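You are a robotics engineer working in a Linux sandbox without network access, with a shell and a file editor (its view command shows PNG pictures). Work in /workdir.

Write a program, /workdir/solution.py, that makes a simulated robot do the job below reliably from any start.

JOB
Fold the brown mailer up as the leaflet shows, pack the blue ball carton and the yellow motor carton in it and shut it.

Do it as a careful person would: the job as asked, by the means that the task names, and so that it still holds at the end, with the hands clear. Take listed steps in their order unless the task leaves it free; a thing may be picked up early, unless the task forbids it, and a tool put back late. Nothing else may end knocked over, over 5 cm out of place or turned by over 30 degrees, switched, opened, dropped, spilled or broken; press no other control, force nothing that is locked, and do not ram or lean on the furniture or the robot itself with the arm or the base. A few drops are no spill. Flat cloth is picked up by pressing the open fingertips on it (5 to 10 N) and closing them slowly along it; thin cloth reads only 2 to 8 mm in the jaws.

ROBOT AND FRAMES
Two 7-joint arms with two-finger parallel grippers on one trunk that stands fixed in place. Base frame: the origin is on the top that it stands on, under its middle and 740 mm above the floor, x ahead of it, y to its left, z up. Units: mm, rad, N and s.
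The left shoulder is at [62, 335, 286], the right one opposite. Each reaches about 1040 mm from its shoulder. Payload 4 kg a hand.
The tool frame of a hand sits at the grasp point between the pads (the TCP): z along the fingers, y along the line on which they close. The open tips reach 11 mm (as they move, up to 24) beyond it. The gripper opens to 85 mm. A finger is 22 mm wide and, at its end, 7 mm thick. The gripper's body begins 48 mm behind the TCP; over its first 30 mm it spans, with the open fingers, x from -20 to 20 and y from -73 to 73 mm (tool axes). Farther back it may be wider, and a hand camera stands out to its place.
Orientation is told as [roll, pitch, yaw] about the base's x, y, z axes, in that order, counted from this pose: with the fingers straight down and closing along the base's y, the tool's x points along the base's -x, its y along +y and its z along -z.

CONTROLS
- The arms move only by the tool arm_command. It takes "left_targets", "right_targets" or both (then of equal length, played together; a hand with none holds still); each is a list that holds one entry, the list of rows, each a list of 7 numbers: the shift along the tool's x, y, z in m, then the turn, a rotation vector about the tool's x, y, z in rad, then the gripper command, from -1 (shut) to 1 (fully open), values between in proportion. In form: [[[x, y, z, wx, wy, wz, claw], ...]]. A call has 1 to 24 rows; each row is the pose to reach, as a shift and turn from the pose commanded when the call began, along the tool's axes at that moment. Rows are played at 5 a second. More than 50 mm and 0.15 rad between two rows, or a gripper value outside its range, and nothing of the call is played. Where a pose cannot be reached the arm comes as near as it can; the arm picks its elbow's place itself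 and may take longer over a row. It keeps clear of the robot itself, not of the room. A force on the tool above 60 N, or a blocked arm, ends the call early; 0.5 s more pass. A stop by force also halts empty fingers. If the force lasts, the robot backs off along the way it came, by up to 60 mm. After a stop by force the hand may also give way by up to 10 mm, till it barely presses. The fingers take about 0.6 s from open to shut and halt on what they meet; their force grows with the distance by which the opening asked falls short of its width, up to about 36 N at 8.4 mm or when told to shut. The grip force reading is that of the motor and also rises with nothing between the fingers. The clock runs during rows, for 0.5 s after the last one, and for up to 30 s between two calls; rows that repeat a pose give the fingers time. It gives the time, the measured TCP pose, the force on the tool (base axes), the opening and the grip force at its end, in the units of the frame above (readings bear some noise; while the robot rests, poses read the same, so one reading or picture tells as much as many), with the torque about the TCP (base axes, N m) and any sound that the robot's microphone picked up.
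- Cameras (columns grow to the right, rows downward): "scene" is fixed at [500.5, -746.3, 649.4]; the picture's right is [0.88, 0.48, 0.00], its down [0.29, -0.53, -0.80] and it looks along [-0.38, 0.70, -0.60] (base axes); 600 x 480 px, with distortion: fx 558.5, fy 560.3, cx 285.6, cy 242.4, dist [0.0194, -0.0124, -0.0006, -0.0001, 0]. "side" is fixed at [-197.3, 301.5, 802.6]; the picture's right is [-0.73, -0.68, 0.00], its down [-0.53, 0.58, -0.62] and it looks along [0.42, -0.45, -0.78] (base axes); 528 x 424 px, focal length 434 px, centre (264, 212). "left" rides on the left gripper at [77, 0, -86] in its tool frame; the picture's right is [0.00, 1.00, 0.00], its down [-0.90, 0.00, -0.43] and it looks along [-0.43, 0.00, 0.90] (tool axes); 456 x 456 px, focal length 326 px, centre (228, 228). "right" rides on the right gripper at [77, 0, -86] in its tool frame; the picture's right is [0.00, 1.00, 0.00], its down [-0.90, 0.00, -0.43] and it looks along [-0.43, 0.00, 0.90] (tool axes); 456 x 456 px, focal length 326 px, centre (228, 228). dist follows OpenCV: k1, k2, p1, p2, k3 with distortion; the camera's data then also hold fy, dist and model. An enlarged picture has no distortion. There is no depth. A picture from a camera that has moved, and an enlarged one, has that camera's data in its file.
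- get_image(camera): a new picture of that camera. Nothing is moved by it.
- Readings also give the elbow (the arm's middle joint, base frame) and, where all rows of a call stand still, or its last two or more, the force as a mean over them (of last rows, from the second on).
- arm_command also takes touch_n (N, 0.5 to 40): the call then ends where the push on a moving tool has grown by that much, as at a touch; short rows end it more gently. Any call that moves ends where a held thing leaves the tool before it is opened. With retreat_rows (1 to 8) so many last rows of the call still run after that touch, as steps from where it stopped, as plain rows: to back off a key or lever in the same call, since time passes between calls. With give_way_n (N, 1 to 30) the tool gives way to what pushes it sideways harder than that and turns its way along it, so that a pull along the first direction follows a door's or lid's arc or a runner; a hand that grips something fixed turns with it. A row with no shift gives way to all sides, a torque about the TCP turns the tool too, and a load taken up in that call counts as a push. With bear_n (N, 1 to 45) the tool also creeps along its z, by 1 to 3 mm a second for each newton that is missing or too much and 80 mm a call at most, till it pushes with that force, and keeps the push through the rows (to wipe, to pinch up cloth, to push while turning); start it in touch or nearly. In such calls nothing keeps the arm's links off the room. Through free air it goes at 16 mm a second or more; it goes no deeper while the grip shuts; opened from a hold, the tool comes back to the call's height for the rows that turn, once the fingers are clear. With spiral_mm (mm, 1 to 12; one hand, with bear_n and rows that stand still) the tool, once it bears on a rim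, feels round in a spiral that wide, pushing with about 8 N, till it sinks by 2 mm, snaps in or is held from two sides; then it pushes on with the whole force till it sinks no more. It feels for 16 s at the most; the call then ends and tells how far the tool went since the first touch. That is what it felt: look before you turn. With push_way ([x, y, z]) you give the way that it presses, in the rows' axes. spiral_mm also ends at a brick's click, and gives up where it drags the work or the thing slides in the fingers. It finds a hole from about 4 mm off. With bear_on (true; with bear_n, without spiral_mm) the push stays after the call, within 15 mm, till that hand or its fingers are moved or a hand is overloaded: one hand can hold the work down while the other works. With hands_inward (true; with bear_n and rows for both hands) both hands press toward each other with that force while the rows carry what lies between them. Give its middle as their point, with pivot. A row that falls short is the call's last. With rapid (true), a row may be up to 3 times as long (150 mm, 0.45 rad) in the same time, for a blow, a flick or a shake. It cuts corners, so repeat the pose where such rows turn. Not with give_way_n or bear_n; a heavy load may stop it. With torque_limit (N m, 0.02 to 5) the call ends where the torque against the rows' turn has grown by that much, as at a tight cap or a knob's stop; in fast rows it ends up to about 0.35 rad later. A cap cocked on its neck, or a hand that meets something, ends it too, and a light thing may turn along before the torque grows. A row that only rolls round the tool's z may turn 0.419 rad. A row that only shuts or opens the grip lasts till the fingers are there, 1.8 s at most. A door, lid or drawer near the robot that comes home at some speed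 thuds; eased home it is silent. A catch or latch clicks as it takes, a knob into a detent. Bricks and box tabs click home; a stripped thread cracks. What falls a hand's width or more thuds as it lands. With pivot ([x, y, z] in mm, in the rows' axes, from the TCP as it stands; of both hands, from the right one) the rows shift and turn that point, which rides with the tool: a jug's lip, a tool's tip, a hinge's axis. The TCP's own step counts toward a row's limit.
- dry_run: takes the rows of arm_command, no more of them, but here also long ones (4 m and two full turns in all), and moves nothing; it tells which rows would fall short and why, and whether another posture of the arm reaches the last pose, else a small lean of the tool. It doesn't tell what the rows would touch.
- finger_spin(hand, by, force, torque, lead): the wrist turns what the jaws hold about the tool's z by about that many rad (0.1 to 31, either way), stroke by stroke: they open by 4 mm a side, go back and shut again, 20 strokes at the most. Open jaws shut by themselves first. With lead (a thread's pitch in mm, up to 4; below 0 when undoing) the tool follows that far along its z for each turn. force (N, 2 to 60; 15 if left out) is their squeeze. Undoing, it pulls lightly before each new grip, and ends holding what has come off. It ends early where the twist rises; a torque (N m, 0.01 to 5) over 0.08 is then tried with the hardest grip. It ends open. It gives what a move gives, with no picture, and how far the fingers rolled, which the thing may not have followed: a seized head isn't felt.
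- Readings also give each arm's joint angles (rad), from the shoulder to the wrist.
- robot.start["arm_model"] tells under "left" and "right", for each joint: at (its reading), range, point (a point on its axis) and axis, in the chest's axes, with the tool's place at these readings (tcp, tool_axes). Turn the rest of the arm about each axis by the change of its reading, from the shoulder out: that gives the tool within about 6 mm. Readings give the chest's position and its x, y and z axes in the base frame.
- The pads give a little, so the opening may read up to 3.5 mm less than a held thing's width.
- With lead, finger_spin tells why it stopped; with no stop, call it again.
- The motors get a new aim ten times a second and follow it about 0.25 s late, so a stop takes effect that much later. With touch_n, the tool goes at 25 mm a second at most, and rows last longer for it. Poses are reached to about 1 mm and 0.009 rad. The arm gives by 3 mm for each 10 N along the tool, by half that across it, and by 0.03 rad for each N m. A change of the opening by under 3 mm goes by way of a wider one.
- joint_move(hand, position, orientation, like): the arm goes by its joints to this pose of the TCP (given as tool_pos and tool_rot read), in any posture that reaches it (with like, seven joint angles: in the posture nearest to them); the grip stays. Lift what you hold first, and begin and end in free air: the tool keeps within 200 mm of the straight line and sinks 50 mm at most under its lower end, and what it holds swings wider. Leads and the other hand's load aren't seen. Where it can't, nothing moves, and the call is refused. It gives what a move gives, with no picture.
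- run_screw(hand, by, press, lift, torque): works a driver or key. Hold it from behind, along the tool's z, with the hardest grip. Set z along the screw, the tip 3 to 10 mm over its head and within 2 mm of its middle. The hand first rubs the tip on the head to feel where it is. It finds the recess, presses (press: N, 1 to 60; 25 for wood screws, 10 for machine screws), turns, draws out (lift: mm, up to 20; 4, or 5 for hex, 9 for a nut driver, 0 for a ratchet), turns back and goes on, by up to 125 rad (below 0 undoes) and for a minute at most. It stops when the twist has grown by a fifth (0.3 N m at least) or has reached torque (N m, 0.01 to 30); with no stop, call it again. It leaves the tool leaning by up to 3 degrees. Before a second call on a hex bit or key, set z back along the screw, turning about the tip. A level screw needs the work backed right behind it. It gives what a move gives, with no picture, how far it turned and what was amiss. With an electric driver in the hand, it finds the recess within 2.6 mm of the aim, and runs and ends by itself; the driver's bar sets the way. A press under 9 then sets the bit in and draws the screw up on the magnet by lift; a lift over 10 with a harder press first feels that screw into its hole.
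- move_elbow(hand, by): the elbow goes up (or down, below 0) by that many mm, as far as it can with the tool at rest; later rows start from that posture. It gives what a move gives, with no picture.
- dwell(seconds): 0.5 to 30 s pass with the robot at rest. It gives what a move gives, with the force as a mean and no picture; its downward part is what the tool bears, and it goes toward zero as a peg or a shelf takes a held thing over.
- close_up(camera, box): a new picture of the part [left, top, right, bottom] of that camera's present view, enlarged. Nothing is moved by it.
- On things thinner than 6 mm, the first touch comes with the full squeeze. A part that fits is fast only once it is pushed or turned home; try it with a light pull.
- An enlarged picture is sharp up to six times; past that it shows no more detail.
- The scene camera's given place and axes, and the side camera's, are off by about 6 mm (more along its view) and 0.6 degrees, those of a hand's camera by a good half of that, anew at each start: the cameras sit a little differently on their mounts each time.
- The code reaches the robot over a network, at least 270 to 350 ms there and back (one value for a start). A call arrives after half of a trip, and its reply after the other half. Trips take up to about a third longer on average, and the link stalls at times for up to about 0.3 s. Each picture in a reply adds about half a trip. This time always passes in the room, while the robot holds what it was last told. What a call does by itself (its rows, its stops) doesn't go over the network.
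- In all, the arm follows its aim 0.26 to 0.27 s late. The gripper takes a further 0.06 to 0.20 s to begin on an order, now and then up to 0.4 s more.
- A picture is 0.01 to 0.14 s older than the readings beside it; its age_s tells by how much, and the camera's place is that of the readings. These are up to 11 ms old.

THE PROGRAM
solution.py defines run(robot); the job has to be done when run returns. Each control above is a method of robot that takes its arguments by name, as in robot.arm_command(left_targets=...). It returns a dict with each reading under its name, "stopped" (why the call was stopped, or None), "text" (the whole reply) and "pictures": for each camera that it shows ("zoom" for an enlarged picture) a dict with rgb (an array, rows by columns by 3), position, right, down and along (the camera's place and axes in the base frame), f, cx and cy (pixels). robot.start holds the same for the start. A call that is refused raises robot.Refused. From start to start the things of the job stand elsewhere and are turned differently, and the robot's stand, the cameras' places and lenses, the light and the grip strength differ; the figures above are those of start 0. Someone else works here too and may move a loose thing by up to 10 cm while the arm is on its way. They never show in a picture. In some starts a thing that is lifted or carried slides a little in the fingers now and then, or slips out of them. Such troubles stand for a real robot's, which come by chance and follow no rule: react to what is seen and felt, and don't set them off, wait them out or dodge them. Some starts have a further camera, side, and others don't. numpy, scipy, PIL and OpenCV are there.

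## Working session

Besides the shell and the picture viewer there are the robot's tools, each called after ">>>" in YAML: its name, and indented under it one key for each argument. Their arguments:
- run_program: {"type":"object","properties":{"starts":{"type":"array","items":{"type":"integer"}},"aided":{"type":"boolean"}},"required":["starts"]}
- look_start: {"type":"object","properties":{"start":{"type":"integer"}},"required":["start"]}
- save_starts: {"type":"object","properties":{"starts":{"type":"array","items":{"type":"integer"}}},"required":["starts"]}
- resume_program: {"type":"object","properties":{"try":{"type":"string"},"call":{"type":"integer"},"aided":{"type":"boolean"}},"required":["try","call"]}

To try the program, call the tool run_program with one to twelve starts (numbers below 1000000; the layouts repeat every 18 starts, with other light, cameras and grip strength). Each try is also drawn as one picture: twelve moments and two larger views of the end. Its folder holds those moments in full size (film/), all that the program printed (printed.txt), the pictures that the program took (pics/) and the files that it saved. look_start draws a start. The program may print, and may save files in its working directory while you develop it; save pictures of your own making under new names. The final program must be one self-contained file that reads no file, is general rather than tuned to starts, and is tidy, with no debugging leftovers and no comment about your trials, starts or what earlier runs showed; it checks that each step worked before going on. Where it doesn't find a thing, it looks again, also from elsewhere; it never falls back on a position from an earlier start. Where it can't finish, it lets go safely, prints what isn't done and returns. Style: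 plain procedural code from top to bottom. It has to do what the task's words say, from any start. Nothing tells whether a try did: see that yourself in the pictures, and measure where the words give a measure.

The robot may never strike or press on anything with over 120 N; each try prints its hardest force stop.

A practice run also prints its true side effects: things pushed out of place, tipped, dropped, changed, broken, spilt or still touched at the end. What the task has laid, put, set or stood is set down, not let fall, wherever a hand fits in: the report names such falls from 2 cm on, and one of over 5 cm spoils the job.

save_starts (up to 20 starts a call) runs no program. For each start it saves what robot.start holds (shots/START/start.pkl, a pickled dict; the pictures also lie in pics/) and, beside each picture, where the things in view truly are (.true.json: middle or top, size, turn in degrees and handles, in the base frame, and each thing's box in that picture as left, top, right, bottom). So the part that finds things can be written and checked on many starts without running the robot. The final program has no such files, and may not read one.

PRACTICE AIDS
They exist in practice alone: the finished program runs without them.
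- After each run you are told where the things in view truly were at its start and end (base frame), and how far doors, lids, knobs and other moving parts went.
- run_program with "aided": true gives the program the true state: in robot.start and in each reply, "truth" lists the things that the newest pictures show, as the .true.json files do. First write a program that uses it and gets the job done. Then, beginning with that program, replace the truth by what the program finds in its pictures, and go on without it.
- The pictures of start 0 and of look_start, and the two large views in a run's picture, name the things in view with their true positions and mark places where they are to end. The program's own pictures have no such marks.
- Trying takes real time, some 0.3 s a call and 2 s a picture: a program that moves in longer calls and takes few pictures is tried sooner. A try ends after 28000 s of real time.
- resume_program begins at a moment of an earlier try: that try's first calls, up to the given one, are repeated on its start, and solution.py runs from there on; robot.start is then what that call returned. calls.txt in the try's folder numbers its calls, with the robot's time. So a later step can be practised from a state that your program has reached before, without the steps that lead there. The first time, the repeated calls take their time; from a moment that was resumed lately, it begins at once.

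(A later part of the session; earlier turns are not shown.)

```bash
cd /workdir; cat src/f_steps.py
```

```text
# ---------------------------------------------------------------- the walls

def lifting(u, deg, overlap):
    """Upright shut fingers with their narrow side against the edge of the front wall as it rises."""
    radius = 60.5 - overlap
    return tips(vec(u, -54 - radius * cos(deg), radius * sin(deg) - 0.5), lean(0, -V, -V), 0.0, CORNER)


def ploughing(u, f, deg, radius, tilt=38.0, turn=0.0):
    """Leaning shut fingers under the front wall (f = -1) or the back wall (f = 1) as it is folded by deg."""
    way = f * cos(turn) * V + sin(turn) * U
    return tips(swung(vec(u, 54 * f, CARD / 2), f * V, deg, radius), lean(tilt, way, way), 0.0, CORNER)


def front_path(u, tilt, turn):
    rising = [lifting(u, *at) for at in ((-0.7, 9.5), (5, 9.5), (12, 9.5), (22, 9), (30, 8.5), (45, 7), (60, 5.5), (70, 4))]
    return ([shifted(lifting(u, 0, -9.5), 9 * Z), lifting(u, -0.7, -4.5)] + rising + [lifting(u, 70, -12), lifting(u, 15, -25)]
            + [ploughing(u, -1, deg, radius, tilt, turn) for deg, radius in [(12, 80)] + [(d, 50) for d in range(18, 147, 8)]])


def raise_front():
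    """Lifts the front wall by its edge, then folds it well past upright so that it stays up."""
    if folded('front'):
        return
    holds = {(turn, camera): [pressing(0, 30 + abs(turn) / 4, lean(25, heading(90 + turn), camera * heading(90 + turn)), 80)]
             for turn in (0, 25, -25, 50, -50) for camera in (1, -1)}
    paths = {(u, turn): front_path(u, 35, turn) for u, turn in ((30, 0), (-30, 0), (30, 30), (-30, -30))}
    plan = arrange([way_of(0, [(0, -40, 0)], swept({'front': 30}, {'front': 90}, {'front': 145}), hold=holds, work=paths)])
    holder, path = enter(plan, 'hold')
    bear_down(holder, path[0], 33)
    hand, path = enter(plan, 'work')
    work(hand, path[1:10], step=2.5)
    work(hand, path[10:14], step=10)
    work(hand, path[14:], step=8)
    wait(4)
    work(hand, path[:20:-1] + [shifted(path[20], -30 * V)], step=12)
    rise(hand)
    let_go()
    confirm({'front': 85})


def back_path(s, turn):
    R = ploughing(0, 1, 0, 0, turn=turn)[1]
    spiral = ((20, 15, 198), (20, 30, 195), (20, 45, 192), (0, 60, 188), (0, 80, 175), (-20, 95, 150), (-20, 98, 120),
              (-20, 98, 80), (-20, 100, 50), (-20, 115, 50), (-20, 130, 52), (-20, 138, 54), (-20, 142, 54))
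    return ([tips(vec(22 * s, v, z), R, 0.0, CORNER) for v, z in ((305, 30), (254, 16))]
            + [ploughing(u * s, 1, deg, radius, turn=turn) for u, deg, radius in spiral])


def tipping(key, s):
    """From a pinch on the front wall a hand tips the blank, lays it down again and opens to press on the base."""
    (u, tilt, camera), grip = key, GRIPS[key]
    return [grip, tilted(grip, 0, 14), tilted(grip, 25 * s, 14), tilted(grip, 0, 14), grip, opened(grip, 14),
            pressing(u, -37, lean(tilt / 2, U, camera * U), 50)]


def back_way(s):
    """The way to fold the back wall while the other hand presses on a side wall, after tipping the blank if need be."""
    moving = np.vstack([swept({'back': 15}, {'back': 60}, {'back': 150}), grid((100 * s, 160 * s, 222 * s), (-55, 55), [50])])
    holds = {(turn, camera): [pressing(-150 * s, -10, lean(38, way, rot(Z, camera) @ way))]
             for turn in (0, 30) for way in [-s * cos(turn) * U - sin(turn) * V] for camera in (0, 90, -90)}
    way = way_of(s, [(-150 * s, -10, 0), (0, 54, 0)], moving, work={turn: back_path(s, turn * s) for turn in (0, 25)},
                 hold_side=holds)
    if S.folds['back'] < 20:
        way.parts['hold'] = {key: tipping(key, s) for key in GRIPS if abs(key[0]) < 50}
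    return way


def lift_lid(plan):
    """Gets a finger under the lid and creases the back wall. The finger stays, or the lid's weight would tip the blank over."""
    (holder, _), hold = hold_front(plan), plan.path['hold']
    work(holder, hold[1:3], step=10)
    check_pinch(holder)
    hand, path = enter(plan, 'work')
    work(hand, path[1:2], step=15)
    work(holder, hold[3:], step=10, turn=0.08)
    bear_down(holder, hold[-1], 18)
    work(hand, path[2:9], step=12)
    wait(3)
    work(hand, path[7:3:-1] + [shifted(path[4], -12 * Z)], step=20)
    let_go(80)
    S.holder = hand
    confirm({'back': 48})


def raise_back():
    """Folds the back wall well past upright, once more if it does not then stay upright."""
    for _ in range(3):
        if S.folds['back'] > 87:
            return
        plan = arrange([back_way(s) for s in (1, -1)])
        if 'hold' in plan.path:
            lift_lid(plan)
        else:
            let_go()
        holder, path = enter(plan, 'hold_side')
        bear_down(holder, path[0], 25)
        hand, path = (plan.hand['work'], plan.path['work']) if 'hold' in plan.path else enter(plan, 'work')
        work(hand, path[4:], step=12)
        press(hand, 15, 10)
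        depth = S.aim[hand][0][2] - 5.3
        for force in (25, 33, 33, 33, 38, 38, 42, 42):
            if S.aim[hand][0][2] > depth:
                press(hand, force, 7)
        wait(2)
        work(hand, path[:9:-1] + [shifted(path[10], 90 * V)], step=12)
        rise(hand)
        let_go()
        S.folds.update({('back ear', 1): -25, ('back ear', -1): -25})
        confirm({'back': 88, 'front': 70})


def sweeping(s, f, crease, radius, gain, deg):
    """Leaning shut fingers on the outer face of an ear or wing with an upright crease, as it is folded by deg."""
    turn = -5 + min(deg, 150) * gain
    way = s * cos(turn) * U - f * sin(turn) * V
    R, face = lean(38, way, way), s * sin(deg) * U + f * cos(deg) * V
    point = crease + radius * (s * cos(deg) * U - f * sin(deg) * V) + face * (CARD / 2 + 6.3 * abs(face @ R[:, 1]))
    return tips(point, R, 0.0, CORNER)


def sweep_path(s, f, crease, radius, gain, most):
    arc = [sweeping(s, f, crease, radius, gain, deg) for deg in np.linspace(0, most, 13)]
    behind = shifted(arc[0], 32 * f * V)
    return [shifted(behind, 60 * s * U), behind] + arc


def sweep(hand, path, s, seconds):
    """Folds an ear or wing far past square, so that it springs back to square, and leaves it."""
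    work(hand, path[:2], step=25)
    work(hand, path[2:], step=9)
    wait(seconds)
    work(hand, [path[12], path[10], path[8], shifted(path[8], 70 * s * U)], step=20)


def ear_paths(s):
    return (sweep_path(s, 1, vec(90.2 * s, 54, 28), 33, 0.28, 165),
            sweep_path(s, -1, vec(90.2 * s, -54, 28), 33, 0.16, 150))


def fold_ears():
    """Folds in the two ears of one side."""
    sides = [s for s in (1, -1) if not (folded(('back ear', s)) and folded(('front ear', s)))]
    if not sides:
        return
    plan = arrange([way_of(s, work={0: sum(ear_paths(s), [])}, hold=grips_opposite(s)) for s in sides])
    hold_front(plan)
    hand, _ = enter(plan, 'work')
    for path in ear_paths(plan.side):
        sweep(hand, path, plan.side, 2)
    rise(hand)
    confirm({('back ear', plan.side): 86, ('front ear', plan.side): 82})


def nudge_path(u, turn):
    arc = [ploughing(u, 1, deg, 50, turn=turn) for deg in (70, 95, 80)]
    away = shifted(arc[0], 90 * V)
    return [away, shifted(arc[0], 10 * V)] + arc[1:] + [away]


def side_pose(s, point, opening, tilt, finger):
    """A hand at a side wall; point is the outer face of its inner finger (-1) or the pad of its outer finger (1)."""
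    R = lean(tilt, s * U, -V)
    outward = np.sign(R[:, 1] @ (s * U))
    return tips(point, R, opening, outward * finger * (opening / 2 + 6.3 * (finger < 0)) * V)


def side_paths(s):
    """The paths that get under a side wall, raise it, crease its top down on the ears and roll the rest over them."""
    crease = vec(93 * s, -8, CARD / 2)
    under = [side_pose(s, vec(238 * s, -8, 25), 0, 25, -1), side_pose(s, vec(203 * s, -8, 12), 0, 38, -1)]
    rising = [side_pose(s, swung(crease, s * U, deg, radius), opening, 38, -1) for deg, radius, opening in
              ((25, 106, 0), (50, 104, 0), (70, 100, 0), (70, 100, 28), (70, 100, 55), (85, 98, 55))]
    rolling = [side_pose(s, vec(u * s, -8, z), opening, tilt, 1) for u, z, opening, tilt in
               ((115, 52, 55, 38), (97, 44, 55, 38), (97, 54, 28, 34), (96, 46, 20, 22), (96, 38, 34, 14),
                (95, 30, 38, 0), (95, 20, 36, 0), (95, 13, 30, 0), (95, 12, 20, 0))]
    return under, rising, rolling


def lock_side(hand, s):
    """Squeezes the rolled wall, drags its tabs down to their slots and presses them home. Returns whether they clicked."""
    grip, clicks = side_pose(s, vec(94.5 * s, -8, 12), 9, 0, 1), S.clicks
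    work(hand, [opened(grip, 20), opened(grip, 12), opened(grip, 6), opened(grip, 0), opened(grip, 0)], step=3)
    work(hand, [opened(grip, 7)] * 3 + [opened(shifted(grip, -7 * Z), 7)], step=2)
    work(hand, [opened(grip, 7), opened(grip, 40)], step=4)
    over = tips(vec(88 * s, -8, 82), grip[1])
    work(hand, [opened(over, 40), over, over], step=20)
    for v in (0, 24, -20):
        top = shifted(over, v * V - 20 * Z)
        work(hand, [shifted(top, 9 * Z)], step=15)
        work(hand, [top], step=3)
        press(hand, 20, 8)
        work(hand, [shifted(top, 15 * Z)], step=10)
        if S.clicks >= clicks + 2:
            break
    return S.clicks > clicks


def roll_side():
    """Raises one side wall and rolls it over the ears until its tabs click into their slots."""
    ways = []
    for s in (s for s in (1, -1) if s not in S.locked):
        holds = {key: path + [tilted(path[0], 12 * s)] for key, path in grips_opposite(s).items()}
        ways.append(way_of(s, [(85 * s, 0, 0), (-93 * s, -20, 0)], grid((160 * s, 222 * s), (-55, 0, 55), [30]),
                           work={0: sum(side_paths(s), [])}, hold=holds))
        if not S.locked:
            ways[-1].parts['nudge'] = {turn: nudge_path(30 * s, turn * s) for turn in (0, 30, 55)}
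    if not ways:
        return
    plan = arrange(ways)
    s = plan.side
    holder, grip = hold_front(plan)
    if 'nudge' in plan.path:
        hand, path = enter(plan, 'nudge')
        work(hand, path[1:2], step=25)
        work(hand, path[2:3], step=6)
        work(hand, path[3:4], step=2)
        work(hand, path[4:], step=20)
    under, rising, rolling = side_paths(s)
    hand, _ = enter(plan, 'work')
    work(holder, [tilted(grip, 12 * s)], step=10, turn=0.08)
    check_pinch(holder)
    work(hand, under[1:], step=15)
    work(holder, [grip], step=10, turn=0.08)
    work(hand, rising, step=11)
    S.folds.update({('outer', s): 50, ('top', s): 40, ('inner', s): 60})
    work(hand, rolling[:2], step=6)
    work(hand, rolling[2:4], step=2.5, turn=0.05)
    work(hand, rolling[4:6], step=4, turn=0.06)
    work(hand, rolling[6:], step=3)
    if not lock_side(hand, s):
        raise Failed('the tabs of a side wall did not click home')
    rise(hand)
    S.folds.update({('top', s): 85, ('inner', s): 95})
    confirm({('outer', s): 90})
    S.locked.append(s)


# ---------------------------------------------------------------- the lid

LID_HINGE = vec(0, 57.5, 62)
FLAP_HINGE = vec(0, 62, 166.3)


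def wing_path(s):
    return sweep_path(s, 1, vec(82.5 * s, 61, 122), 36, 0.35, 172)


def lid_grip(u, height, tilt, camera):
    return tips(vec(u, FLAP_HINGE[1], height), lean(tilt, U, camera * U))


def over_lid(grip):
    """The open hand above the upright lid."""
    return opened(shifted(grip, (250 - grip[0][2]) * Z), 85)


def pinch_lid(plan, part):
    hand, (_, grip, *_) = enter(plan, part)
    if work(hand, [opened(grip, 85)], step=8, touch_n=12):
        raise Failed('the fingers came down on the flap')
    work(hand, [opened(grip, opening) for opening in (70, 55, 40, 28, 16, 8, 0, 0, 0)])
    check_pinch(hand)
    return hand


def fold_wing():
    """One hand holds the lid by its top while the other folds a wing."""
    ways = []
    for s in (s for s in (1, -1) if not folded(('wing', s))):
        grips = {(tilt, camera): lid_grip(0, 152, -s * tilt, camera) for tilt in (0, 12) for camera in (1, -1)}
        ways.append(way_of(s, work={0: wing_path(s)}, hold_lid={key: [over_lid(grip), grip] for key, grip in grips.items()}))
    if not ways:
        return
    plan = arrange(ways)
    let_go()
    S.holder = pinch_lid(plan, 'hold_lid')
    hand, path = enter(plan, 'work')
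    sweep(hand, path, plan.side, 5)
    rise(hand)
    let_go(50)
    confirm({('wing', plan.side): 95})


def bending(camera, deg):
    """The pinch on the flap with the flap bent forward by deg."""
    (p, R, _), T = lid_grip(0, 175, 0, camera), rot(U, deg)
    return FLAP_HINGE + T @ (p - FLAP_HINGE), T @ R, 0.0


def bend_flap(plan):
    """Creases the flap so that it stays bent forward by about 40 degrees."""
    hand, path = pinch_lid(plan, 'bend'), plan.path['bend']
    S.folds['flap'] = 15
    work(hand, path[2:], step=10, turn=0.09)
    wait(5)
    check_pinch(hand)
    S.folds['flap'] = 40
    work(hand, [path[7], path[6], path[5], opened(path[5], 30)], step=10, turn=0.09)
    work(hand, [opened(shifted(path[5], -70 * path[5][1][:, 2]), 30)], step=15)


def on_lid(deg, along):
    """A point of the lid once it has come down by deg from upright, and the way that its outer face looks."""
    return LID_HINGE + along * (cos(deg) * Z - sin(deg) * V), cos(deg) * V + sin(deg) * Z


def touching(point, face, finger, opening, tilt, camera):
    """An open hand whose front (-1) or rear (1) fingertip touches the card at point."""
    R = lean(tilt, -V, camera * U)
    return tips(point + (CARD / 2 + 3.15) * face, R, opening, vec(0, finger * np.sign(R[1, 1]) * (opening / 2 + 3.15), -3.15))


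def tuck_path(camera):
    """The front finger leads the flap's edge in behind the front wall; then the rear finger takes the lid down."""
    path = []
    for lid, flap, along, opening, tilt in (
            (-6, 15, 45, 30, 15), (-2, 42, 45, 30, 15), (14, 46, 44, 35, 15), (30, 50, 42, 45, 15), (42, 60, 39, 45, 22),
            (47, 75, 37, 45, 30), (48, 95, 35, 45, 32), (49, 114, 34, 45, 32), (57, 114, 34, 45, 31), (64, 114, 34, 45, 30)):
        point, face = on_lid(lid + flap, along)
        path.append(touching(point - LID_HINGE + on_lid(lid, 104.3)[0], face, -1, opening, tilt, camera))
    return path + [touching(*on_lid(lid, along), 1, opening, tilt, camera) for lid, along, opening, tilt in
                   ((68, 63, 45, 20), (71, 62, 70, 10), (80, 62, 72, 8), (90, 62, 72, 8), (94, 62, 72, 8))]


def shut_lid():
    """With one finger behind the mailer, the other hand bends the flap, tucks it in and presses the lid down."""
    if S.folds['lid'] > 84 and S.folds['flap'] > 70:
        return
    backs = {turn: ploughing(0, 1, 84, 34, 45, turn) for turn in (0, 30, -30)}
    plan = arrange([way_of(
        on_bench=grid((-93, 93), (-54, 54), [0]),
        bend={camera: [over_lid(bending(camera, 0))] + [bending(camera, deg) for deg in range(0, 71, 10)] for camera in (1, -1)},
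        tuck={camera: tuck_path(camera) for camera in (1, -1)},
        hold_back={turn: [shifted(pose, 45 * V), pose] for turn, pose in backs.items()})])
    let_go()
    holder, path = enter(plan, 'hold_back')
    S.holder = holder
    work(holder, [shifted(path[1], 8 * V)], step=15)
    work(holder, path[1:], step=3)
    if S.folds['flap'] < 34:
        bend_flap(plan)
    hand, path = enter(plan, 'tuck')
    for pose in path[1:]:
        work(hand, [pose], step=6, turn=0.07)
    wait(5)
    work(hand, [shifted(path[-1], 60 * Z)], step=8)
    rise(hand)
    work(holder, plan.path['hold_back'][:1], step=15)
    let_go()
    S.folds['flap'] = 90
    confirm({'lid': 91}, 10)
```

```bash
cd /workdir; cat src/g_pack.py src/h_run.py; cat dev/aid.py; cat dev/t3.py; cat dev/res.py; ls runs/044_start83
```

```text
# ---------------------------------------------------------------- the cartons

LEANS = ((12, 1), (26, 1), (26, -1))    # tilts and camera sides with which a hand stays clear of the open lid
CARRY = 90.0


def carton_grip(name, tilt, camera, lift=0.0):
    """A grip across a carton, in its own frame, with the wrist leaning along its length."""
    _, wide, high = CARTONS[name]
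    point = vec(-10 * sin(tilt), 0, TRAY_FLOOR + lift + high - 12.5 + 11 * sin(tilt))
    p, R, _ = tips(point, lean(tilt, U, camera * U), wide)
    return p, R, wide - 10


def in_mailer(place):
    """A carton's middle in the mailer's frame."""
    return unplaced((place * vec(1, 1, 0), np.eye(3), 0))[0]


def is_packed(name):
    """Looks for a carton and tells whether it lies in the mailer."""
    spot = in_mailer(find_carton(name))
    if (np.abs(spot[:2]) < (72, 40)).all():
        S.packed[name] = spot
    return name in S.packed


def berth(name):
    """The place for a carton in the mailer's frame: the yellow one goes beside the blue one, or else on it."""
    if name == 'blue':
        return vec(-26, 4, -90)
    u = S.packed['blue'][0]
    return vec(next(spot for spot in (u + 56, u - 56, u) if abs(spot) < 45 or spot == u), 4, -90)


def picks(name, place, leans):
    """The ways to pick a carton up at a place, the easiest first."""
    found = []
    for hand, (tilt, camera), flip in product(HANDS, leans, (0, 180)):
        path = [above(carton_grip(name, tilt, camera)), carton_grip(name, tilt, camera, 50)]
        (margin,), (swivel,), (balls,) = ease_at(hand, path, [place + flip * Z], swivels=(0, -20, 20, -45, 45, -70, 70))
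        found.append(SimpleNamespace(hand=hand, lean=(tilt, camera), place=place + flip * Z, margin=margin,
                                     swivel=swivel, balls=balls))
    return sorted(found, key=lambda pick: -pick.margin)


def check_carton(name, hand):
    if abs(width(hand) - CARTONS[name][1] + 1.5) > 5:
        raise Failed(f'the {name} carton is not in the fingers')


def pick_up(name, pick):
    """Looks at a carton once more from just above it, grips it and lifts it."""
    hand, grip, wide = pick.hand, carton_grip(name, *pick.lean), CARTONS[name][1]
    park(OTHER[hand], pick.balls)
    travel(hand, placed(opened(shifted(grip, 130 * Z), wide + 20), pick.place), pick.swivel)
    found = fit([take_view(hand)], name, pick.place, {}, {}, (12, 8, 5, 4))
    if found.share < 0.3 or apart(found.place, pick.place) > 25:
        raise Failed(f'the {name} carton has been moved')
    pick.place = found.place
    low = placed(grip, pick.place)
    glide(hand, [opened(shifted(low, 30 * Z), wide + 20)], step=25)
    if glide(hand, [opened(low, wide + 20)], step=4, touch_n=6) and measured(hand)[0][2] > low[0][2] + 5:
        raise Failed(f'the fingers came down on something beside the {name} carton')
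    glide(hand, [opened(S.aim[hand], wide + 4)] + [opened(S.aim[hand], grip[2])] * 3)
    check_carton(name, hand)
    S.carrier = hand
    glide(hand, [shifted(low, 10 * Z), shifted(low, CARRY * Z)], step=15)
    check_carton(name, hand)


def carry(name, pick, goal):
    """Carries a carton low over the bench and round the lid, or high over everything if there is no such way."""
    def over_bench(places):
        return edge_distance(places * vec(1, 1, 0), S.edges) - 15

    hand, grip = pick.hand, carton_grip(name, *pick.lean, CARRY)
    start, points = place_in(hand, grip), spots(mailer_points(S.folds), S.place)
    S.blocks['lid'] = make_block(points[points[:, 2] > 70], 225)
    chart = explore(start, 30, over_bench, {(hand, name): [grip]}, (hand, name))
    del S.blocks['lid']
    reached = chart.places[np.isfinite(chart.cost[1])]
    end = reached[np.argmin(apart(reached, goal))]
    places = np.vstack([start] + [leg[1][1:-1] for leg in legs_to(chart, end, (hand, name))] + [goal])
    _, swivels, balls = ease_at(hand, [above(grip), grip], places)
    park(OTHER[hand], np.vstack(balls))
    if apart(end, goal) < 70:
        lead(hand, [placed(grip, place) for place in places[1:]], 35)
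    else:
        travel(hand, placed(grip, goal), swivels[-1])
    check_carton(name, hand)


def set_down(name, pick, place, most):
    """Lowers a carton until it rests, and lets go unless that is more than most mm above the bench."""
    hand, low = pick.hand, placed(carton_grip(name, *pick.lean), place)
    glide(hand, [shifted(low, (CARRY - 10) * Z)], step=15)
    if not glide(hand, [shifted(low, -10 * Z)], step=4, touch_n=5) or measured(hand)[0][2] > low[0][2] + most:
        glide(hand, [shifted(low, CARRY * Z)], step=15)
        raise Failed(f'the {name} carton did not come to rest where it should')
    rest = opened(S.aim[hand], CARTONS[name][1] + 7)
    S.carrier, S.cartons[name] = None, place
    glide(hand, [rest] * 3)
    glide(hand, [shifted(rest, 20 * Z), shifted(rest, 160 * Z)], step=20)


def move_carton(name, pick, goal):
    """Takes a carton to the place that goal() tells. If that fails with the carton in hand, it is taken back."""
    pick_up(name, pick)
    try:
        carry(name, pick, goal())
        look(quick=True)
        set_down(name, pick, goal(), 25)
    except Failed:
        if S.carrier and width(pick.hand) > CARTONS[name][1] - 7:
            carry(name, pick, pick.place)
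            set_down(name, pick, pick.place, 60)
        raise


def pack(name):
    """Puts a carton in the open mailer and checks that it lies there."""
    def goal():
        return spots(berth(name)[None] * vec(1, 1, 0), S.place)[0] + (S.place[2] + berth(name)[2]) * Z

    let_go()
    if is_packed(name):
        return
    options = picks(name, S.cartons[name], LEANS)
    options = [pick for pick in options if pick.margin > max(min(options[0].margin - 8, 25), -15)]
    if not options:
        raise Failed(f'no hand reaches the {name} carton')
    plan = arrange([way_of(workers=(pick.hand,), work={k: [placed(carton_grip(name, *pick.lean), berth(name))]})
                    for k, pick in enumerate(options)])
    let_go()
    move_carton(name, options[plan.key['work']], goal)
    if not is_packed(name):
        raise Failed(f'the {name} carton is not in the mailer')


# ---------------------------------------------------------------- the job

def back_off():
    """Lets go and takes both hands up, each first back along its fingers, the holding one last."""
    for hand in sorted(HANDS, key=lambda hand: hand == S.holder):
        S.aim[hand] = p, R, opening = measured(hand)
        if p[2] < CLEAR - 30:
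            try:
                if width(hand) > max(opening, 0) + 0.8:
                    set_grip(hand, width(hand) + 16)
                glide(hand, [shifted(S.aim[hand], -50 * R[:, 2])], step=12)
                rise(hand)
            except (Failed, S.robot.Refused) as trouble:
                print(f'The {hand} hand could not back off: {trouble}')
    S.holder = S.grip = S.carrier = None
    try:
        stand_clear()
    except (Failed, S.robot.Refused) as trouble:
        print(f'The hands could not stand clear: {trouble}')


def persist(step, *arguments):
    """Does a step. After a failure it lets go, looks again and starts anew, elsewhere if an arm was blocked."""
    S.shunned = []
    for attempts_left in range(4, -1, -1):
        try:
            if attempts_left < 4 and step is not survey:
                look([name for name in fold_leeway() if name[0] != 'inner' and (name not in ('lid', 'flap') or step is shut_lid)])
            return step(*arguments)
        except (Failed, S.robot.Refused) as trouble:
            if isinstance(trouble, Blocked):
                S.shunned.append(S.place)
            back_off()
            if not attempts_left:
                raise Failed(trouble)
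            print(f'Trying again, since {trouble}.')


def begin(robot):
    S.robot, S.readings, S.model, S.clicks = robot, dict(robot.start), robot.start['arm_model'], 0
    S.holder = S.grip = S.carrier = None
    S.place, S.folds, S.locked, S.cartons, S.packed = vec(250, 0, 90), dict(FLAT), [], {}, {}
    S.blocks, S.walls = {}, [(Z, 5000.0)]
    S.aim = {hand: (None, None, min(width(hand), 85.0)) for hand in HANDS}
    S.aim = {hand: measured(hand) for hand in HANDS}
    S.mounts = {name: np.zeros(len(MOUNT_LEEWAY)) for name in robot.start['pictures']}
    S.casts = {name: np.zeros(2, np.float32) for name in S.mounts}
    for name, picture in robot.start['pictures'].items():
        balance([view_of(name, picture)])


JOB = (('finding the blank', survey), ('raising the front wall', raise_front), ('raising the back wall', raise_back),
       ('folding in the first two ears', fold_ears), ('folding in the other two ears', fold_ears),
       ('locking the first side wall', roll_side), ('locking the other side wall', roll_side),
       ('packing the blue carton', pack, 'blue'), ('packing the yellow carton', pack, 'yellow'),
       ('folding the first wing', fold_wing), ('folding the other wing', fold_wing), ('shutting the lid', shut_lid))


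def run(robot):
    begin(robot)
    for done, (_, step, *arguments) in enumerate(JOB):
        try:
            persist(step, *arguments)
        except Failed as trouble:
            print(f'Stopped, since {trouble}. Not done: ' + ', '.join(entry[0] for entry in JOB[done:]) + '.')
            return
    back_off()
    print('The mailer is folded, packed and shut.')


# ================================================================ development overlay
import pickle, time, sys, traceback
np.set_printoptions(suppress=True, precision=1, linewidth=220)
_log = open('log.txt', 'w'); _T = {}; _N = [0, time.time(), 0]; _call = call
def log(*a): print(*a, file=_log, flush=True)
_NAMES = {'front wall': 'front', 'back wall': 'back', 'lid': 'lid', 'tuck flap': 'flap'}
for _w, _s in (('right', 1), ('left', -1)):
    for _a, _b in (('front ear',) * 2, ('back ear',) * 2, ('outer wall', 'outer'), ('wall top', 'top'), ('inner wall', 'inner'), ('lid wing', 'wing')):
        _NAMES[f'{_w} {_a}'] = (_b, _s)
def _note(r):
    for t in r.get('truth') or []: _T[t['name'].replace('brown mailer ', '')] = t
def _short(k): return k if isinstance(k, str) else '+-'[k[1] < 0] + ''.join(w[0] for w in k[0].split())
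def true_folds(): return {k: _T[n]['now'] for n, k in _NAMES.items() if n in _T}
def true_place():
    t = _T.get('brown mailer'); return None if t is None else vec(*t['centre'][:2], t['yaw'])
def state():
    if 'brown mailer' not in _T: return ''
    t = _T['brown mailer']
    return ' '.join(f'{_short(k)}={a:.0f}' for k, a in true_folds().items() if abs(a) >= 2) + f' @{t["centre"][0]:.0f},{t["centre"][1]:.0f},{t["yaw"]:.0f}' + (f' tilt{t["tilt"]}' if t['tilt'] else '')
def call(control, **kw):
    try: r = _call(control, **kw)
    except S.robot.Refused as e:
        _N[0] += 1; log(f'#{_N[0]} REFUSED {control} {kw.get("hand")} {str(e)[:300]}'); raise
    _N[0] += 1; _note(r)
    h = kw.get('hand') or ('left' if 'left_targets' in kw else 'right' if 'right_targets' in kw else None)
    who = [f.name for f in traceback.extract_stack()[-7:-1] if f.name not in ('glide', 'work', '<module>', 'run', 'persist', '_persist')]
    line = f'#{_N[0]} {time.time()-_N[1]:.0f}/{S.readings["time_s"]:.0f} {control[:5]} {">".join(who[-3:])}'
    if h and hasattr(S, 'place'):
        p, R, _ = unplaced(measured(h)); M = frames(S.place)[1]
        line += f' {h[0]} tip{(p + R[:, 2] * tip_length(width(h))).round().astype(int)} F{M.T @ S.readings[h + "_contact_force"]} w{width(h)} q{np.array(S.readings[h + "_joint angles"])}'
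    extra = [l[:260] for l in r['text'].split('\n') if l and not l.startswith(('left_', 'right_', 'time_s', 'chest', 'left joints', 'right joints', 'stopped in', 'hardest press', 'stops so far'))]
    if control not in ('get_image', 'close_up'): log(line, state(), (r.get('stopped') or '')[:90], extra or '')
    return r
def keep(tag, views, **more):
    _N[2] += 1
    views = [{**vars(v), 'rgb': cv2.imencode('.png', v.rgb)[1]} for v in views]
    views = [{k: x for k, x in v.items() if k in ('name', 'rgb', 'eye', 'R', 'focal', 'centre', 'dist', 'balls')} for v in views]
    pickle.dump(dict(tag=tag, views=views, truth=dict(_T), true_folds=true_folds(), true_place=true_place(), n=_N[0],
                     readings={k: v for k, v in S.readings.items() if k not in ('pictures', 'truth', 'text')},
                     S={k: v for k, v in vars(S).items() if k not in ('robot', 'readings', 'views', 'room')}, **more), open(f'look{_N[2]:03}.pkl', 'wb'))
_choose = choose
def choose(ways, places, effort):
    t = time.time(); plans = p = _choose(ways, places, effort)
    log(f'  choose {len(places)} {time.time()-t:.1f}s', p.place, 'side', p.side, f'margin {p.margin:.0f} score {p.score:.0f}', p.hand, p.key, {k: float(v) for k, v in p.swivel.items()})
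    return plans
_detours = detours
def detours(hand, goal):
    r = _detours(hand, goal)
    if r[0]: log('  detour', hand, vec(*S.readings[hand + '_joint angles']), r[0][0][2], goal, r[0][0][0].round())
    return r
def report(tag): print(f'#{_N[0]} t{S.readings["time_s"]:.0f} {tag}', end='; '); log('==', tag, f'rt={time.time()-_N[1]:.0f}', state())
_begin, _persist, _match, _look, _map, _find, _search, _back_off = begin, persist, match_mailer, look, map_bench, find_carton, search, back_off
CHEAT = False
def begin(robot): _note(robot.start); _begin(robot)
def persist(step, *a):
    try: _persist(step, *a)
    except Failed: raise
    except Exception:
        log(traceback.format_exc()); raise
    report(step.__name__)
    pickle.dump({k: v for k, v in vars(S).items() if k not in ('robot', 'readings')}, open(f'state{_N[0]:03}.pkl', 'wb'))
def back_off():
    log('!! back_off', repr(sys.exc_info()[1])); _back_off()
def _errors(place, folds):
    tf = true_folds(); bad = {_short(k): f'{folds.get(k, 0):.0f}/{a:.0f}' for k, a in tf.items() if abs(folds.get(k, 0) - a) > 6}
    return wrap(place - true_place()), bad
def match_mailer(views, unsure):
    t = time.time(); keep(traceback.extract_stack()[-4].name, views, unsure=list(unsure)); r = _match(views, unsure)
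    log(f'  look{_N[2]:03} {[v.name[:2] for v in views]} {r.good}/{r.count} doubt {r.doubt:.1f} {time.time()-t:.1f}s', *(_errors(r.place, r.folds) if _T else ()))
    return r
def look(unsure=(), quick=False):
    try: _look(unsure, quick)
    except Failed:
        if not (_T and CHEAT): raise
        log('  MISS failed'); print('MISS', end='; '); S.place = true_place(); S.folds.update(true_folds())
    if _T:
        e, _ = _errors(S.place, S.folds); tf = true_folds()
        if apart(e, 0 * e) > 7 or any(abs(S.folds.get(k, 0) - tf.get(k, 0)) > 20 for k in unsure if k in tf):
            log('  MISS', e); print('MISS', end='; ')
            if CHEAT: S.place = true_place(); S.folds.update(tf)
def map_bench(views):
    keep('survey', views); _map(views)
    log('  room', [(round(float(bearing(w))), round(float(o))) for w, o in S.edges], len(S.walls), [(b[2], b[1][-4:].round()) for b in S.blocks.values()], _errors(S.place, {}) if _T else S.place)
    log('  mounts', {k: v.round(1).tolist() for k, v in S.mounts.items()})
_CN = {'blue': 'blue ball carton', 'yellow': 'yellow motor carton'}
def search(views, kind):
    r = _search(views, kind)
    if kind in _CN and len(views) < 12: keep('carton', views, kind=kind)
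    t = _T.get(_CN.get(kind, 'brown mailer'))
    log(f'  search {kind} look{_N[2]:03}', len(views), r and f'{r.place} {r.good}/{r.count} doubt {r.doubt:.1f}', t and (t['centre'], t['yaw'], t['tilt']))
    return r
"""Offline dry run of the planning: true places stand in for vision."""
import sys,time,os; sys.path.insert(0,'/workdir/dev')
import fake
os.makedirs('/tmp/t3_'+sys.argv[1],exist_ok=True); os.chdir('/tmp/t3_'+sys.argv[1]); exec(open('/workdir/solution.py').read())
import util
def survey():
    S.place=true_place(); S.folds=dict(FLAT); ty=vec(*_T['blue ball carton']['centre'])
    for h in HANDS: pan(h)
    front={4:-45,6:-45,13:-45,11:180,15:180}.get(LAYOUT,0)
    off={0:362,1:380,2:363,3:375,4:330,5:365,6:373,7:355,8:360,9:320,10:405,11:130,12:360,13:350,14:365,15:130,16:420,17:410}[LAYOUT]
    w=heading(front+vec(0,90,180,270)); o=ty@w[1]+260
    S.edges=list(zip(w,[off,o,800-off,1260-o])); S.walls=S.edges[1:3]
    S.cartons={k:vec(*_T[n]['centre'][:2],_T[n]['yaw']) for k,n in _CN.items()}
    S.blocks={0:make_block(spots(grid((-65,65),(-85,85),[0]),(S.cartons['blue']+S.cartons['yellow'])/2),25)}
    if LAYOUT==11: S.blocks[1]=make_block(np.array([(290,150,0),(400,-265,0),(660,-330,0),(660,190,0)],float),270)
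    elif LAYOUT==15: S.blocks[1]=make_block(np.array([(345,90,0),(345,-340,0),(660,-400,0),(660,150,0)],float),270)
    else: S.blocks[1]=make_block(spots(grid((-210,210),(0,250),[0]),vec(*(S.place[:2]+(off-S.place[:2]@w[0,:2]-450)*w[0,:2]),front+90)),270)
    maps=pickle.load(open('/workdir/dev/maps.pkl','rb'))
    if LAYOUT in maps: S.edges,S.walls,S.blocks=maps[LAYOUT]
def look(unsure=(),quick=False): pass
def find_carton(name): return S.cartons[name]
def fit(views,kind,place,*a): return SimpleNamespace(share=1,place=place)
def check_carton(*a): pass
_lock=lock_side
def lock_side(*a): _lock(*a); return True
_sd=set_down
def set_down(name,pick,place,most): S.carrier,S.cartons[name]=None,place; rise(pick.hand)
_arr=arrange
def arrange(ways):
    a=S.place; p=_arr(ways); print(f'[{p.margin:.0f}'+(f' @{S.place[0]:.0f},{S.place[1]:.0f},{wrap(S.place[2]):.0f}' if a is not S.place else '')+']',end=''); return p
def report(tag): print(tag[:7],end=' ')
JOB=(('s',survey),)+JOB[1:]
for LAYOUT in map(int,sys.argv[1:]):
    _T.clear(); _N[1]=time.time(); print(LAYOUT,end=' '); f=fake.Fake(LAYOUT,globals()); run(f); print('   ',round(f.t),round(time.time()-_N[1]))
"""res.py RUNDIR CALL JOBINDEX : writes dev/resume.py, an overlay that restores the state saved at that call."""
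import sys, base64
run, n, k = sys.argv[1], int(sys.argv[2]), int(sys.argv[3])
import pickle; model = pickle.load(open('/workdir/shots/0/start.pkl', 'rb'))['arm_model']
blob = base64.b64encode(open(f'/workdir/runs/{run}/state{n:03}.pkl', 'rb').read()).decode()
open('/workdir/dev/resume.py', 'w').write(f'''
import base64
def begin(robot):
    _note(robot.start); vars(S).update(pickle.loads(base64.b64decode({blob!r}))); S.robot, S.readings = robot, dict(robot.start); _N[0] = {n}; S.model = {model!r}
JOB = JOB[{k}:]
''')
calls.txt
film
film.png
log.txt
look001.pkl
look002.pkl
look003.pkl
look004.pkl
look005.pkl
look006.pkl
look007.pkl
look008.pkl
look009.pkl
pics
printed.txt
solution.py
state035.pkl
state073.pkl
```

```bash
cd /workdir; cut -c1-260 runs/044_start83/log.txt | grep -v '^#' | head -60; cat dev/vl.py dev/q4.py; grep -h 'room\|choose' runs/042_start65/log.txt | cut -c1-260 | head -12
```

```text
  search mailer look000 4 [  29.2 -161.7  -93.5] 139/227 doubt 1.2 ([38.0, -157.0, 2.0], -93.0, 0)
  search mailer look000 12 [  39.1 -157.3  -92.8] 1215/1334 doubt 0.2 ([38.0, -157.0, 2.0], -93.0, 0)
  room [(179, 118), (-91, 783), (-1, 689), (89, 468)] 2 [(12.0, array([-640.])), (270.0, array([-263.,  503.,  382.,   77.])), (25, array([ 270., -520.,  -70.,  680.]))] (array([ 0.7,  0.3, -0. ]), {})
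  mounts {'scene': [1.9, 1.2, -3.3, 0.1, -0.4, -0.3, -0.5, 0.0], 'right': [0.9, 1.6, -2.3, -0.2, -0.3, 0.3, 1.6, 0.6], 'left': [-1.6, 1.5, -0.6, 0.1, -0.1, 0.2, -1.0, -0.5], 'side': [0.2, 1.7, 3.5, 0.4, -0.2, -0.1, -0.0, -0.2]}
  search blue look001 16 [ 131.6 -589.5   69.4] 91/95 doubt 2.6 ([132.0, -586.0, 13.0], -108.0, 0)
  search yellow look001 16 [ 207.9 -604.3   84.4] 100/100 doubt 3.1 ([206.0, -604.0, 14.0], -99.0, 0)
== survey rt=62  @38,-157,-93
  choose 1 1.8s [  38.7 -156.7  -93. ] side 0 margin -111 score -4067 {'hold': 'left', 'work': 'right'} {'hold': (0, 1), 'work': (-30, 0)} {'hold': 0.0, 'work': 0.0}
  choose 338 4.0s [ -57.3 -180.7  -93. ] side 0 margin 30 score -0 {'hold': 'left', 'work': 'right'} {'hold': (25, 1), 'work': (-30, -30)} {'hold': 0.0, 'work': 0.0}
  choose 1 1.1s [  38.7 -156.7  -93. ] side 0 margin 34 score 34 {'work': 'left'} {'work': (120, 1)} {'work': 0.0}
  look002 ['sc', 'si', 'le'] 165/169 doubt 0.8 0.1s [ 0.4  0.2 -0. ] {}
  look003 ['sc', 'si', 'le'] 118/125 doubt 1.0 0.2s [-0.2  0.3 -0.2] {}
  choose 1 0.6s [ -33.2 -180.7  -91.2] side 0 margin 14 score 13 {'hold': 'left', 'work': 'right'} {'hold': (25, 1), 'work': (-30, -30)} {'hold': 0.0, 'work': 0.0}
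  look004 ['sc', 'si', 'le'] 136/143 doubt 0.8 0.1s [-0.2 -0.  -0.2] {}
  detour right [-1.5  0.1  0.   1.8  0.   1.3 -1.6] [ 0.6 -1.   0.6  1.7 -1.4  1.8  0.5] [ 2.5 -0.   0.   1.9  0.   1.3  0.7] [ -90. -305.  788.]
  detour right [-0.1  0.4  2.3  1.7  1.6  2.  -1.6] [ 0.5 -1.  -0.2  1.7 -0.4  1.6 -1.1] [ 2.5 -0.   0.   1.9  0.   1.3  0.7] [   1. -175.  547.]
  look005 ['sc', 'si', 'le', 'ri'] 179/183 doubt 0.6 0.4s [0.4 0.  0. ] {}
== raise_front rt=160 front=82 @-31,-181,-92
  choose 1 1.3s [ -30.6 -181.   -92. ] side 1 margin -142 score -6277 {'work': 'left', 'hold_side': 'right', 'hold': 'right'} {'work': 25, 'hold_side': (30, 90), 'hold': (-30, 0, 1)} {'work': -20.0, 'hold_side': 0.0, 'hold': 0.0}
  choose 1 1.3s [ -30.6 -181.   -92. ] side 1 margin -142 score -6277 {'work': 'left', 'hold_side': 'right', 'hold': 'right'} {'work': 25, 'hold_side': (30, 90), 'hold': (-30, 0, 1)} {'work': -20.0, 'hold_side': 0.0, 'hold': 0.0}
  choose 1 1.4s [ -30.6 -181.   -92. ] side 1 margin -142 score -6277 {'work': 'left', 'hold_side': 'right', 'hold': 'right'} {'work': 25, 'hold_side': (30, 90), 'hold': (-30, 0, 1)} {'work': -20.0, 'hold_side': 0.0, 'hold': 0.0}
!! back_off Failed('the arms cannot reach the mailer as this step needs')
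  detour right [2.6 0.4 0.2 1.5 0.  1.8 0.2] [ 2.5 -0.5 -0.6  0.4  1.   2.   0.3] [ 0.   0.3 -0.   1.4 -0.   1.4  0. ] [  95. -256.  894.]
  look006 ['sc', 'si', 'ri'] 110/112 doubt 1.1 2.7s [-0.1 -0.3  0.2] {}
  choose 1 1.7s [ -31.1 -181.3  -91.8] side 1 margin -142 score -6295 {'work': 'left', 'hold_side': 'right', 'hold': 'right'} {'work': 25, 'hold_side': (0, 90), 'hold': (-30, 0, 1)} {'work': 0.0, 'hold_side': 0.0, 'hold': 0.0}
  choose 1 1.7s [ -31.1 -181.3  -91.8] side 1 margin -142 score -6295 {'work': 'left', 'hold_side': 'right', 'hold': 'right'} {'work': 25, 'hold_side': (0, 90), 'hold': (-30, 0, 1)} {'work': 0.0, 'hold_side': 0.0, 'hold': 0.0}
  choose 1 1.6s [ -31.1 -181.3  -91.8] side 1 margin -142 score -6295 {'work': 'left', 'hold_side': 'right', 'hold': 'right'} {'work': 25, 'hold_side': (0, 90), 'hold': (-30, 0, 1)} {'work': 0.0, 'hold_side': 0.0, 'hold': 0.0}
!! back_off Failed('the arms cannot reach the mailer as this step needs')
  look007 ['sc', 'si', 'ri'] 110/112 doubt 1.1 2.3s [-0.1 -0.4  0.2] {}
  choose 1 1.8s [ -31.1 -181.4  -91.8] side 1 margin -142 score -6305 {'work': 'left', 'hold_side': 'right', 'hold': 'right'} {'work': 25, 'hold_side': (0, 90), 'hold': (-30, 0, 1)} {'work': 0.0, 'hold_side': 0.0, 'hold': 0.0}
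  choose 1 1.6s [ -31.1 -181.4  -91.8] side 1 margin -142 score -6305 {'work': 'left', 'hold_side': 'right', 'hold': 'right'} {'work': 25, 'hold_side': (0, 90), 'hold': (-30, 0, 1)} {'work': 0.0, 'hold_side': 0.0, 'hold': 0.0}
  choose 1 1.9s [ -31.1 -181.4  -91.8] side 1 margin -142 score -6305 {'work': 'left', 'hold_side': 'right', 'hold': 'right'} {'work': 25, 'hold_side': (0, 90), 'hold': (-30, 0, 1)} {'work': 0.0, 'hold_side': 0.0, 'hold': 0.0}
!! back_off Failed('the arms cannot reach the mailer as this step needs')
  look008 ['sc', 'si', 'ri'] 110/112 doubt 1.0 2.3s [-0.1 -0.4  0.2] {}
  choose 1 1.5s [ -31.1 -181.4  -91.8] side 1 margin -142 score -6309 {'work': 'left', 'hold_side': 'right', 'hold': 'right'} {'work': 25, 'hold_side': (0, 90), 'hold': (-30, 0, 1)} {'work': 0.0, 'hold_side': 0.0, 'hold': 0.0}
  choose 1 1.8s [ -31.1 -181.4  -91.8] side 1 margin -142 score -6309 {'work': 'left', 'hold_side': 'right', 'hold': 'right'} {'work': 25, 'hold_side': (0, 90), 'hold': (-30, 0, 1)} {'work': 0.0, 'hold_side': 0.0, 'hold': 0.0}
  choose 1 1.6s [ -31.1 -181.4  -91.8] side 1 margin -142 score -6309 {'work': 'left', 'hold_side': 'right', 'hold': 'right'} {'work': 25, 'hold_side': (0, 90), 'hold': (-30, 0, 1)} {'work': 0.0, 'hold_side': 0.0, 'hold': 0.0}
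!! back_off Failed('the arms cannot reach the mailer as this step needs')
  look009 ['sc', 'si', 'ri'] 109/111 doubt 1.1 2.5s [-0.1 -0.3  0.2] {}
  choose 1 1.7s [ -31.1 -181.3  -91.8] side 1 margin -142 score -6300 {'work': 'left', 'hold_side': 'right', 'hold': 'right'} {'work': 25, 'hold_side': (0, 90), 'hold': (-30, 0, 1)} {'work': 0.0, 'hold_side': 0.0, 'hold': 0.0}
  choose 1 1.5s [ -31.1 -181.3  -91.8] side 1 margin -142 score -6300 {'work': 'left', 'hold_side': 'right', 'hold': 'right'} {'work': 25, 'hold_side': (0, 90), 'hold': (-30, 0, 1)} {'work': 0.0, 'hold_side': 0.0, 'hold': 0.0}
  choose 1 1.7s [ -31.1 -181.3  -91.8] side 1 margin -142 score -6300 {'work': 'left', 'hold_side': 'right', 'hold': 'right'} {'work': 25, 'hold_side': (0, 90), 'hold': (-30, 0, 1)} {'work': 0.0, 'hold_side': 0.0, 'hold': 0.0}
!! back_off Failed('the arms cannot reach the mailer as this step needs')
import pickle, cv2, numpy as np, glob, os, sys, time
from types import SimpleNamespace
sys.path.insert(0, '/workdir/dev')
np.set_printoptions(suppress=True, precision=1, linewidth=200)
def tinted(v):
    light = np.log(cv2.GaussianBlur(v.rgb.astype(np.float32), (0, 0), 0.7) + 4); v.tint = light[..., :2] - light[..., 1:]; return v
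def load_look(f):
    d = pickle.load(open(f, 'rb')); d['views'] = [tinted(SimpleNamespace(**{**v, 'rgb': cv2.imdecode(v['rgb'], 1)})) for v in d['views']]; return d
def sheet(ims, k=300, n=5, out='/tmp/a.png'):
    cells = []
    for im in ims:
        if im.ndim == 2: im = cv2.cvtColor(im, cv2.COLOR_GRAY2RGB)
        s = k / max(im.shape[:2]); im = cv2.resize(im, None, fx=s, fy=s, interpolation=cv2.INTER_AREA); c = np.zeros((k, k, 3), np.uint8); c[:im.shape[0], :im.shape[1]] = im[:k, :k]; cells.append(c)
    while len(cells) % n: cells.append(cells[0] * 0)
    cv2.imwrite(out, np.vstack([np.hstack(cells[i:i + n]) for i in range(0, len(cells), n)])[:, :, ::-1])
exec(''.join(open(f).read() for f in sorted(glob.glob('/workdir/src/*.py'))))
def fresh():
    S.mounts = {n: np.zeros(8) for n in ('left', 'right', 'scene', 'side')}; S.casts = {n: np.zeros(2, np.float32) for n in S.mounts}; S.folds = {}; S.holder = None; S.locked = []
def from_start(n):
    import util
    st = util.load(n); fresh(); S.readings = st; S.aim = {h: (0, 0, 85.) for h in HANDS}; S.aim = {h: measured(h) for h in HANDS}
    views = [view_of(k, p) for k, p in st['pictures'].items()]
    for v in views: balance([v])
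    return views, util.truth(n)
def tplace(t): return vec(*t['centre'][:2], t['yaw'])
def overlay(view, kind, place, folds, reach=4):
    im = view.rgb.copy(); sol = posed(kind, place, folds)
    for p in pixels(view, outline_in(view, kind, sol)[2]): cv2.circle(im, tuple(p.round().astype(int).tolist()), 1, (255, 0, 0), -1)
    for p in find_edges(view, kind, sol, reach)[1]: cv2.circle(im, tuple(p.round().astype(int).tolist()), 1, (0, 255, 0), -1)
    return im
exec(open('/workdir/dev/vl.py').read())
def restore(f):
    d=load_look(f); vars(S).update(d['S']); S.readings=d['readings']
    for v in d['views']: v.tint-=S.casts[v.name]
    return d
import json
def pic(run, name):
    j=json.load(open(f'runs/{run}/pics/{name}.json')); j['rgb']=cv2.imread(f'runs/{run}/pics/{name}.png')[:,:,::-1].copy()
    v=view_of(name.split('_')[1], j); v.balls=FIXTURES; return v
def topmap(d, k=2.2):
    """Top view: x up, y left."""
    xs=np.arange(800,-400,-k); ys=np.arange(900,-1000,-k); cells=grid(xs,ys,[0]); acc=[]
    for v in d['views']:
        at=pixels(v,cells); ok=framed(v,at)&(((cells-v.eye)@v.R[:,2])>50)
        c=read(v.rgb,at).astype(float); c[~ok]=np.nan; acc.append(c.astype(np.float32))
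    import warnings; warnings.simplefilter('ignore')
    im=np.nan_to_num(np.nanmedian(acc,0)).reshape(len(xs),len(ys),3).astype(np.uint8).copy()
    px=lambda p: (int((900-p[1])/k),int((800-p[0])/k))
    for b in S.blocks.values():
        m=(block_distance(cells,*b)<0).reshape(im.shape[:2]).astype(np.uint8); cv2.drawContours(im,cv2.findContours(m,0,1)[0],-1,(255,0,0),1)
    m=(edge_distance(cells,S.edges)>0).reshape(im.shape[:2]).astype(np.uint8); cv2.drawContours(im,cv2.findContours(m,0,1)[0],-1,(0,255,0),1)
    t=d['truth'].get('mailer leaflet')
    if t: cv2.polylines(im,[np.array([px(p) for p in spots(np.array([(u,v,0.) for u,v in rectangle(-210,210,-96,96)]),tplace(t))])],True,(255,255,0),1)
    for p,r in (((0,0),65),((60,330),55),((60,-330),55)): cv2.circle(im,px(p),int(r/k),(0,0,255),1)
    return im,px
  room [(179, 125), (-91, 783), (-1, 679), (89, 475)] 2 [(12.0, array([-647.])), (270.0, array([-262.,  501.,  373.,   94.])), (25, array([ 250., -520.,  -70.,  680.]))] (array([-0.3,  0. , -0. ]), {})
  choose 1 0.4s [  37.7 -157.   -93. ] side 0 margin -109 score -3928 {'hold': 'left', 'work': 'right'} {'hold': (0, 1), 'work': (-30, 0)} {'hold': 0.0, 'work': 0.0}
  choose 346 0.9s [ -58.3 -181.   -93. ] side 0 margin 30 score -0 {'hold': 'left', 'work': 'right'} {'hold': (25, 1), 'work': (-30, -30)} {'hold': 0.0, 'work': 0.0}
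  choose 1 0.5s [  37.7 -157.   -93. ] side 0 margin 34 score 34 {'work': 'left'} {'work': (120, -1)} {'work': 0.0}
  choose 1 0.5s [ -30.6 -179.4  -91.6] side 0 margin 10 score 4 {'hold': 'left', 'work': 'right'} {'hold': (25, 1), 'work': (-30, -30)} {'hold': 0.0, 'work': 0.0}
  choose 346 1.3s [ -54.6 -179.4  -91.6] side 0 margin 29 score 14 {'hold': 'left', 'work': 'right'} {'hold': (25, 1), 'work': (-30, -30)} {'hold': 0.0, 'work': 0.0}
  choose 1 0.5s [ -30.6 -179.4  -91.6] side 0 margin 34 score 34 {'work': 'left'} {'work': (120, -1)} {'work': 0.0}
  choose 1 0.6s [ -55.  -181.6  -91.4] side 0 margin 28 score 28 {'hold': 'left', 'work': 'right'} {'hold': (25, 1), 'work': (-30, -30)} {'hold': 0.0, 'work': 0.0}
  choose 1 2.9s [ -53.7 -180.9  -91.6] side 1 margin -119 score -4632 {'work': 'left', 'hold_side': 'right', 'hold': 'right'} {'work': 0, 'hold_side': (0, -90), 'hold': (-30, 0, 1)} {'work': 0.0, 'hold_side': 0.0, 'hold': 0.0}
  choose 2374 22.9s [276.3 329.1  28.4] side 1 margin -7 score -185 {'work': 'left', 'hold_side': 'right', 'hold': 'right'} {'work': 25, 'hold_side': (30, 0), 'hold': (-30, 0, 1)} {'work': 0.0, 'hold_side': 20.0, 'hold': 0.0}
  choose 11007 23.0s [288.3 395.1  52.4] side 1 margin 6 score -66 {'work': 'left', 'hold_side': 'right', 'hold': 'right'} {'work': 25, 'hold_side': (30, -90), 'hold': (-48, -24, -1)} {'work': 0.0, 'hold_side': 0.0, 'hold': 0.0}
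  choose 1 2.2s [285.  395.5  52. ] side 1 margin 7 score -8 {'work': 'left', 'hold_side': 'right', 'hold': 'right'} {'work': 25, 'hold_side': (30, -90), 'hold': (-48, -24, -1)} {'work': 0.0, 'hold_side': 0.0, 'hold': 0.0}
```

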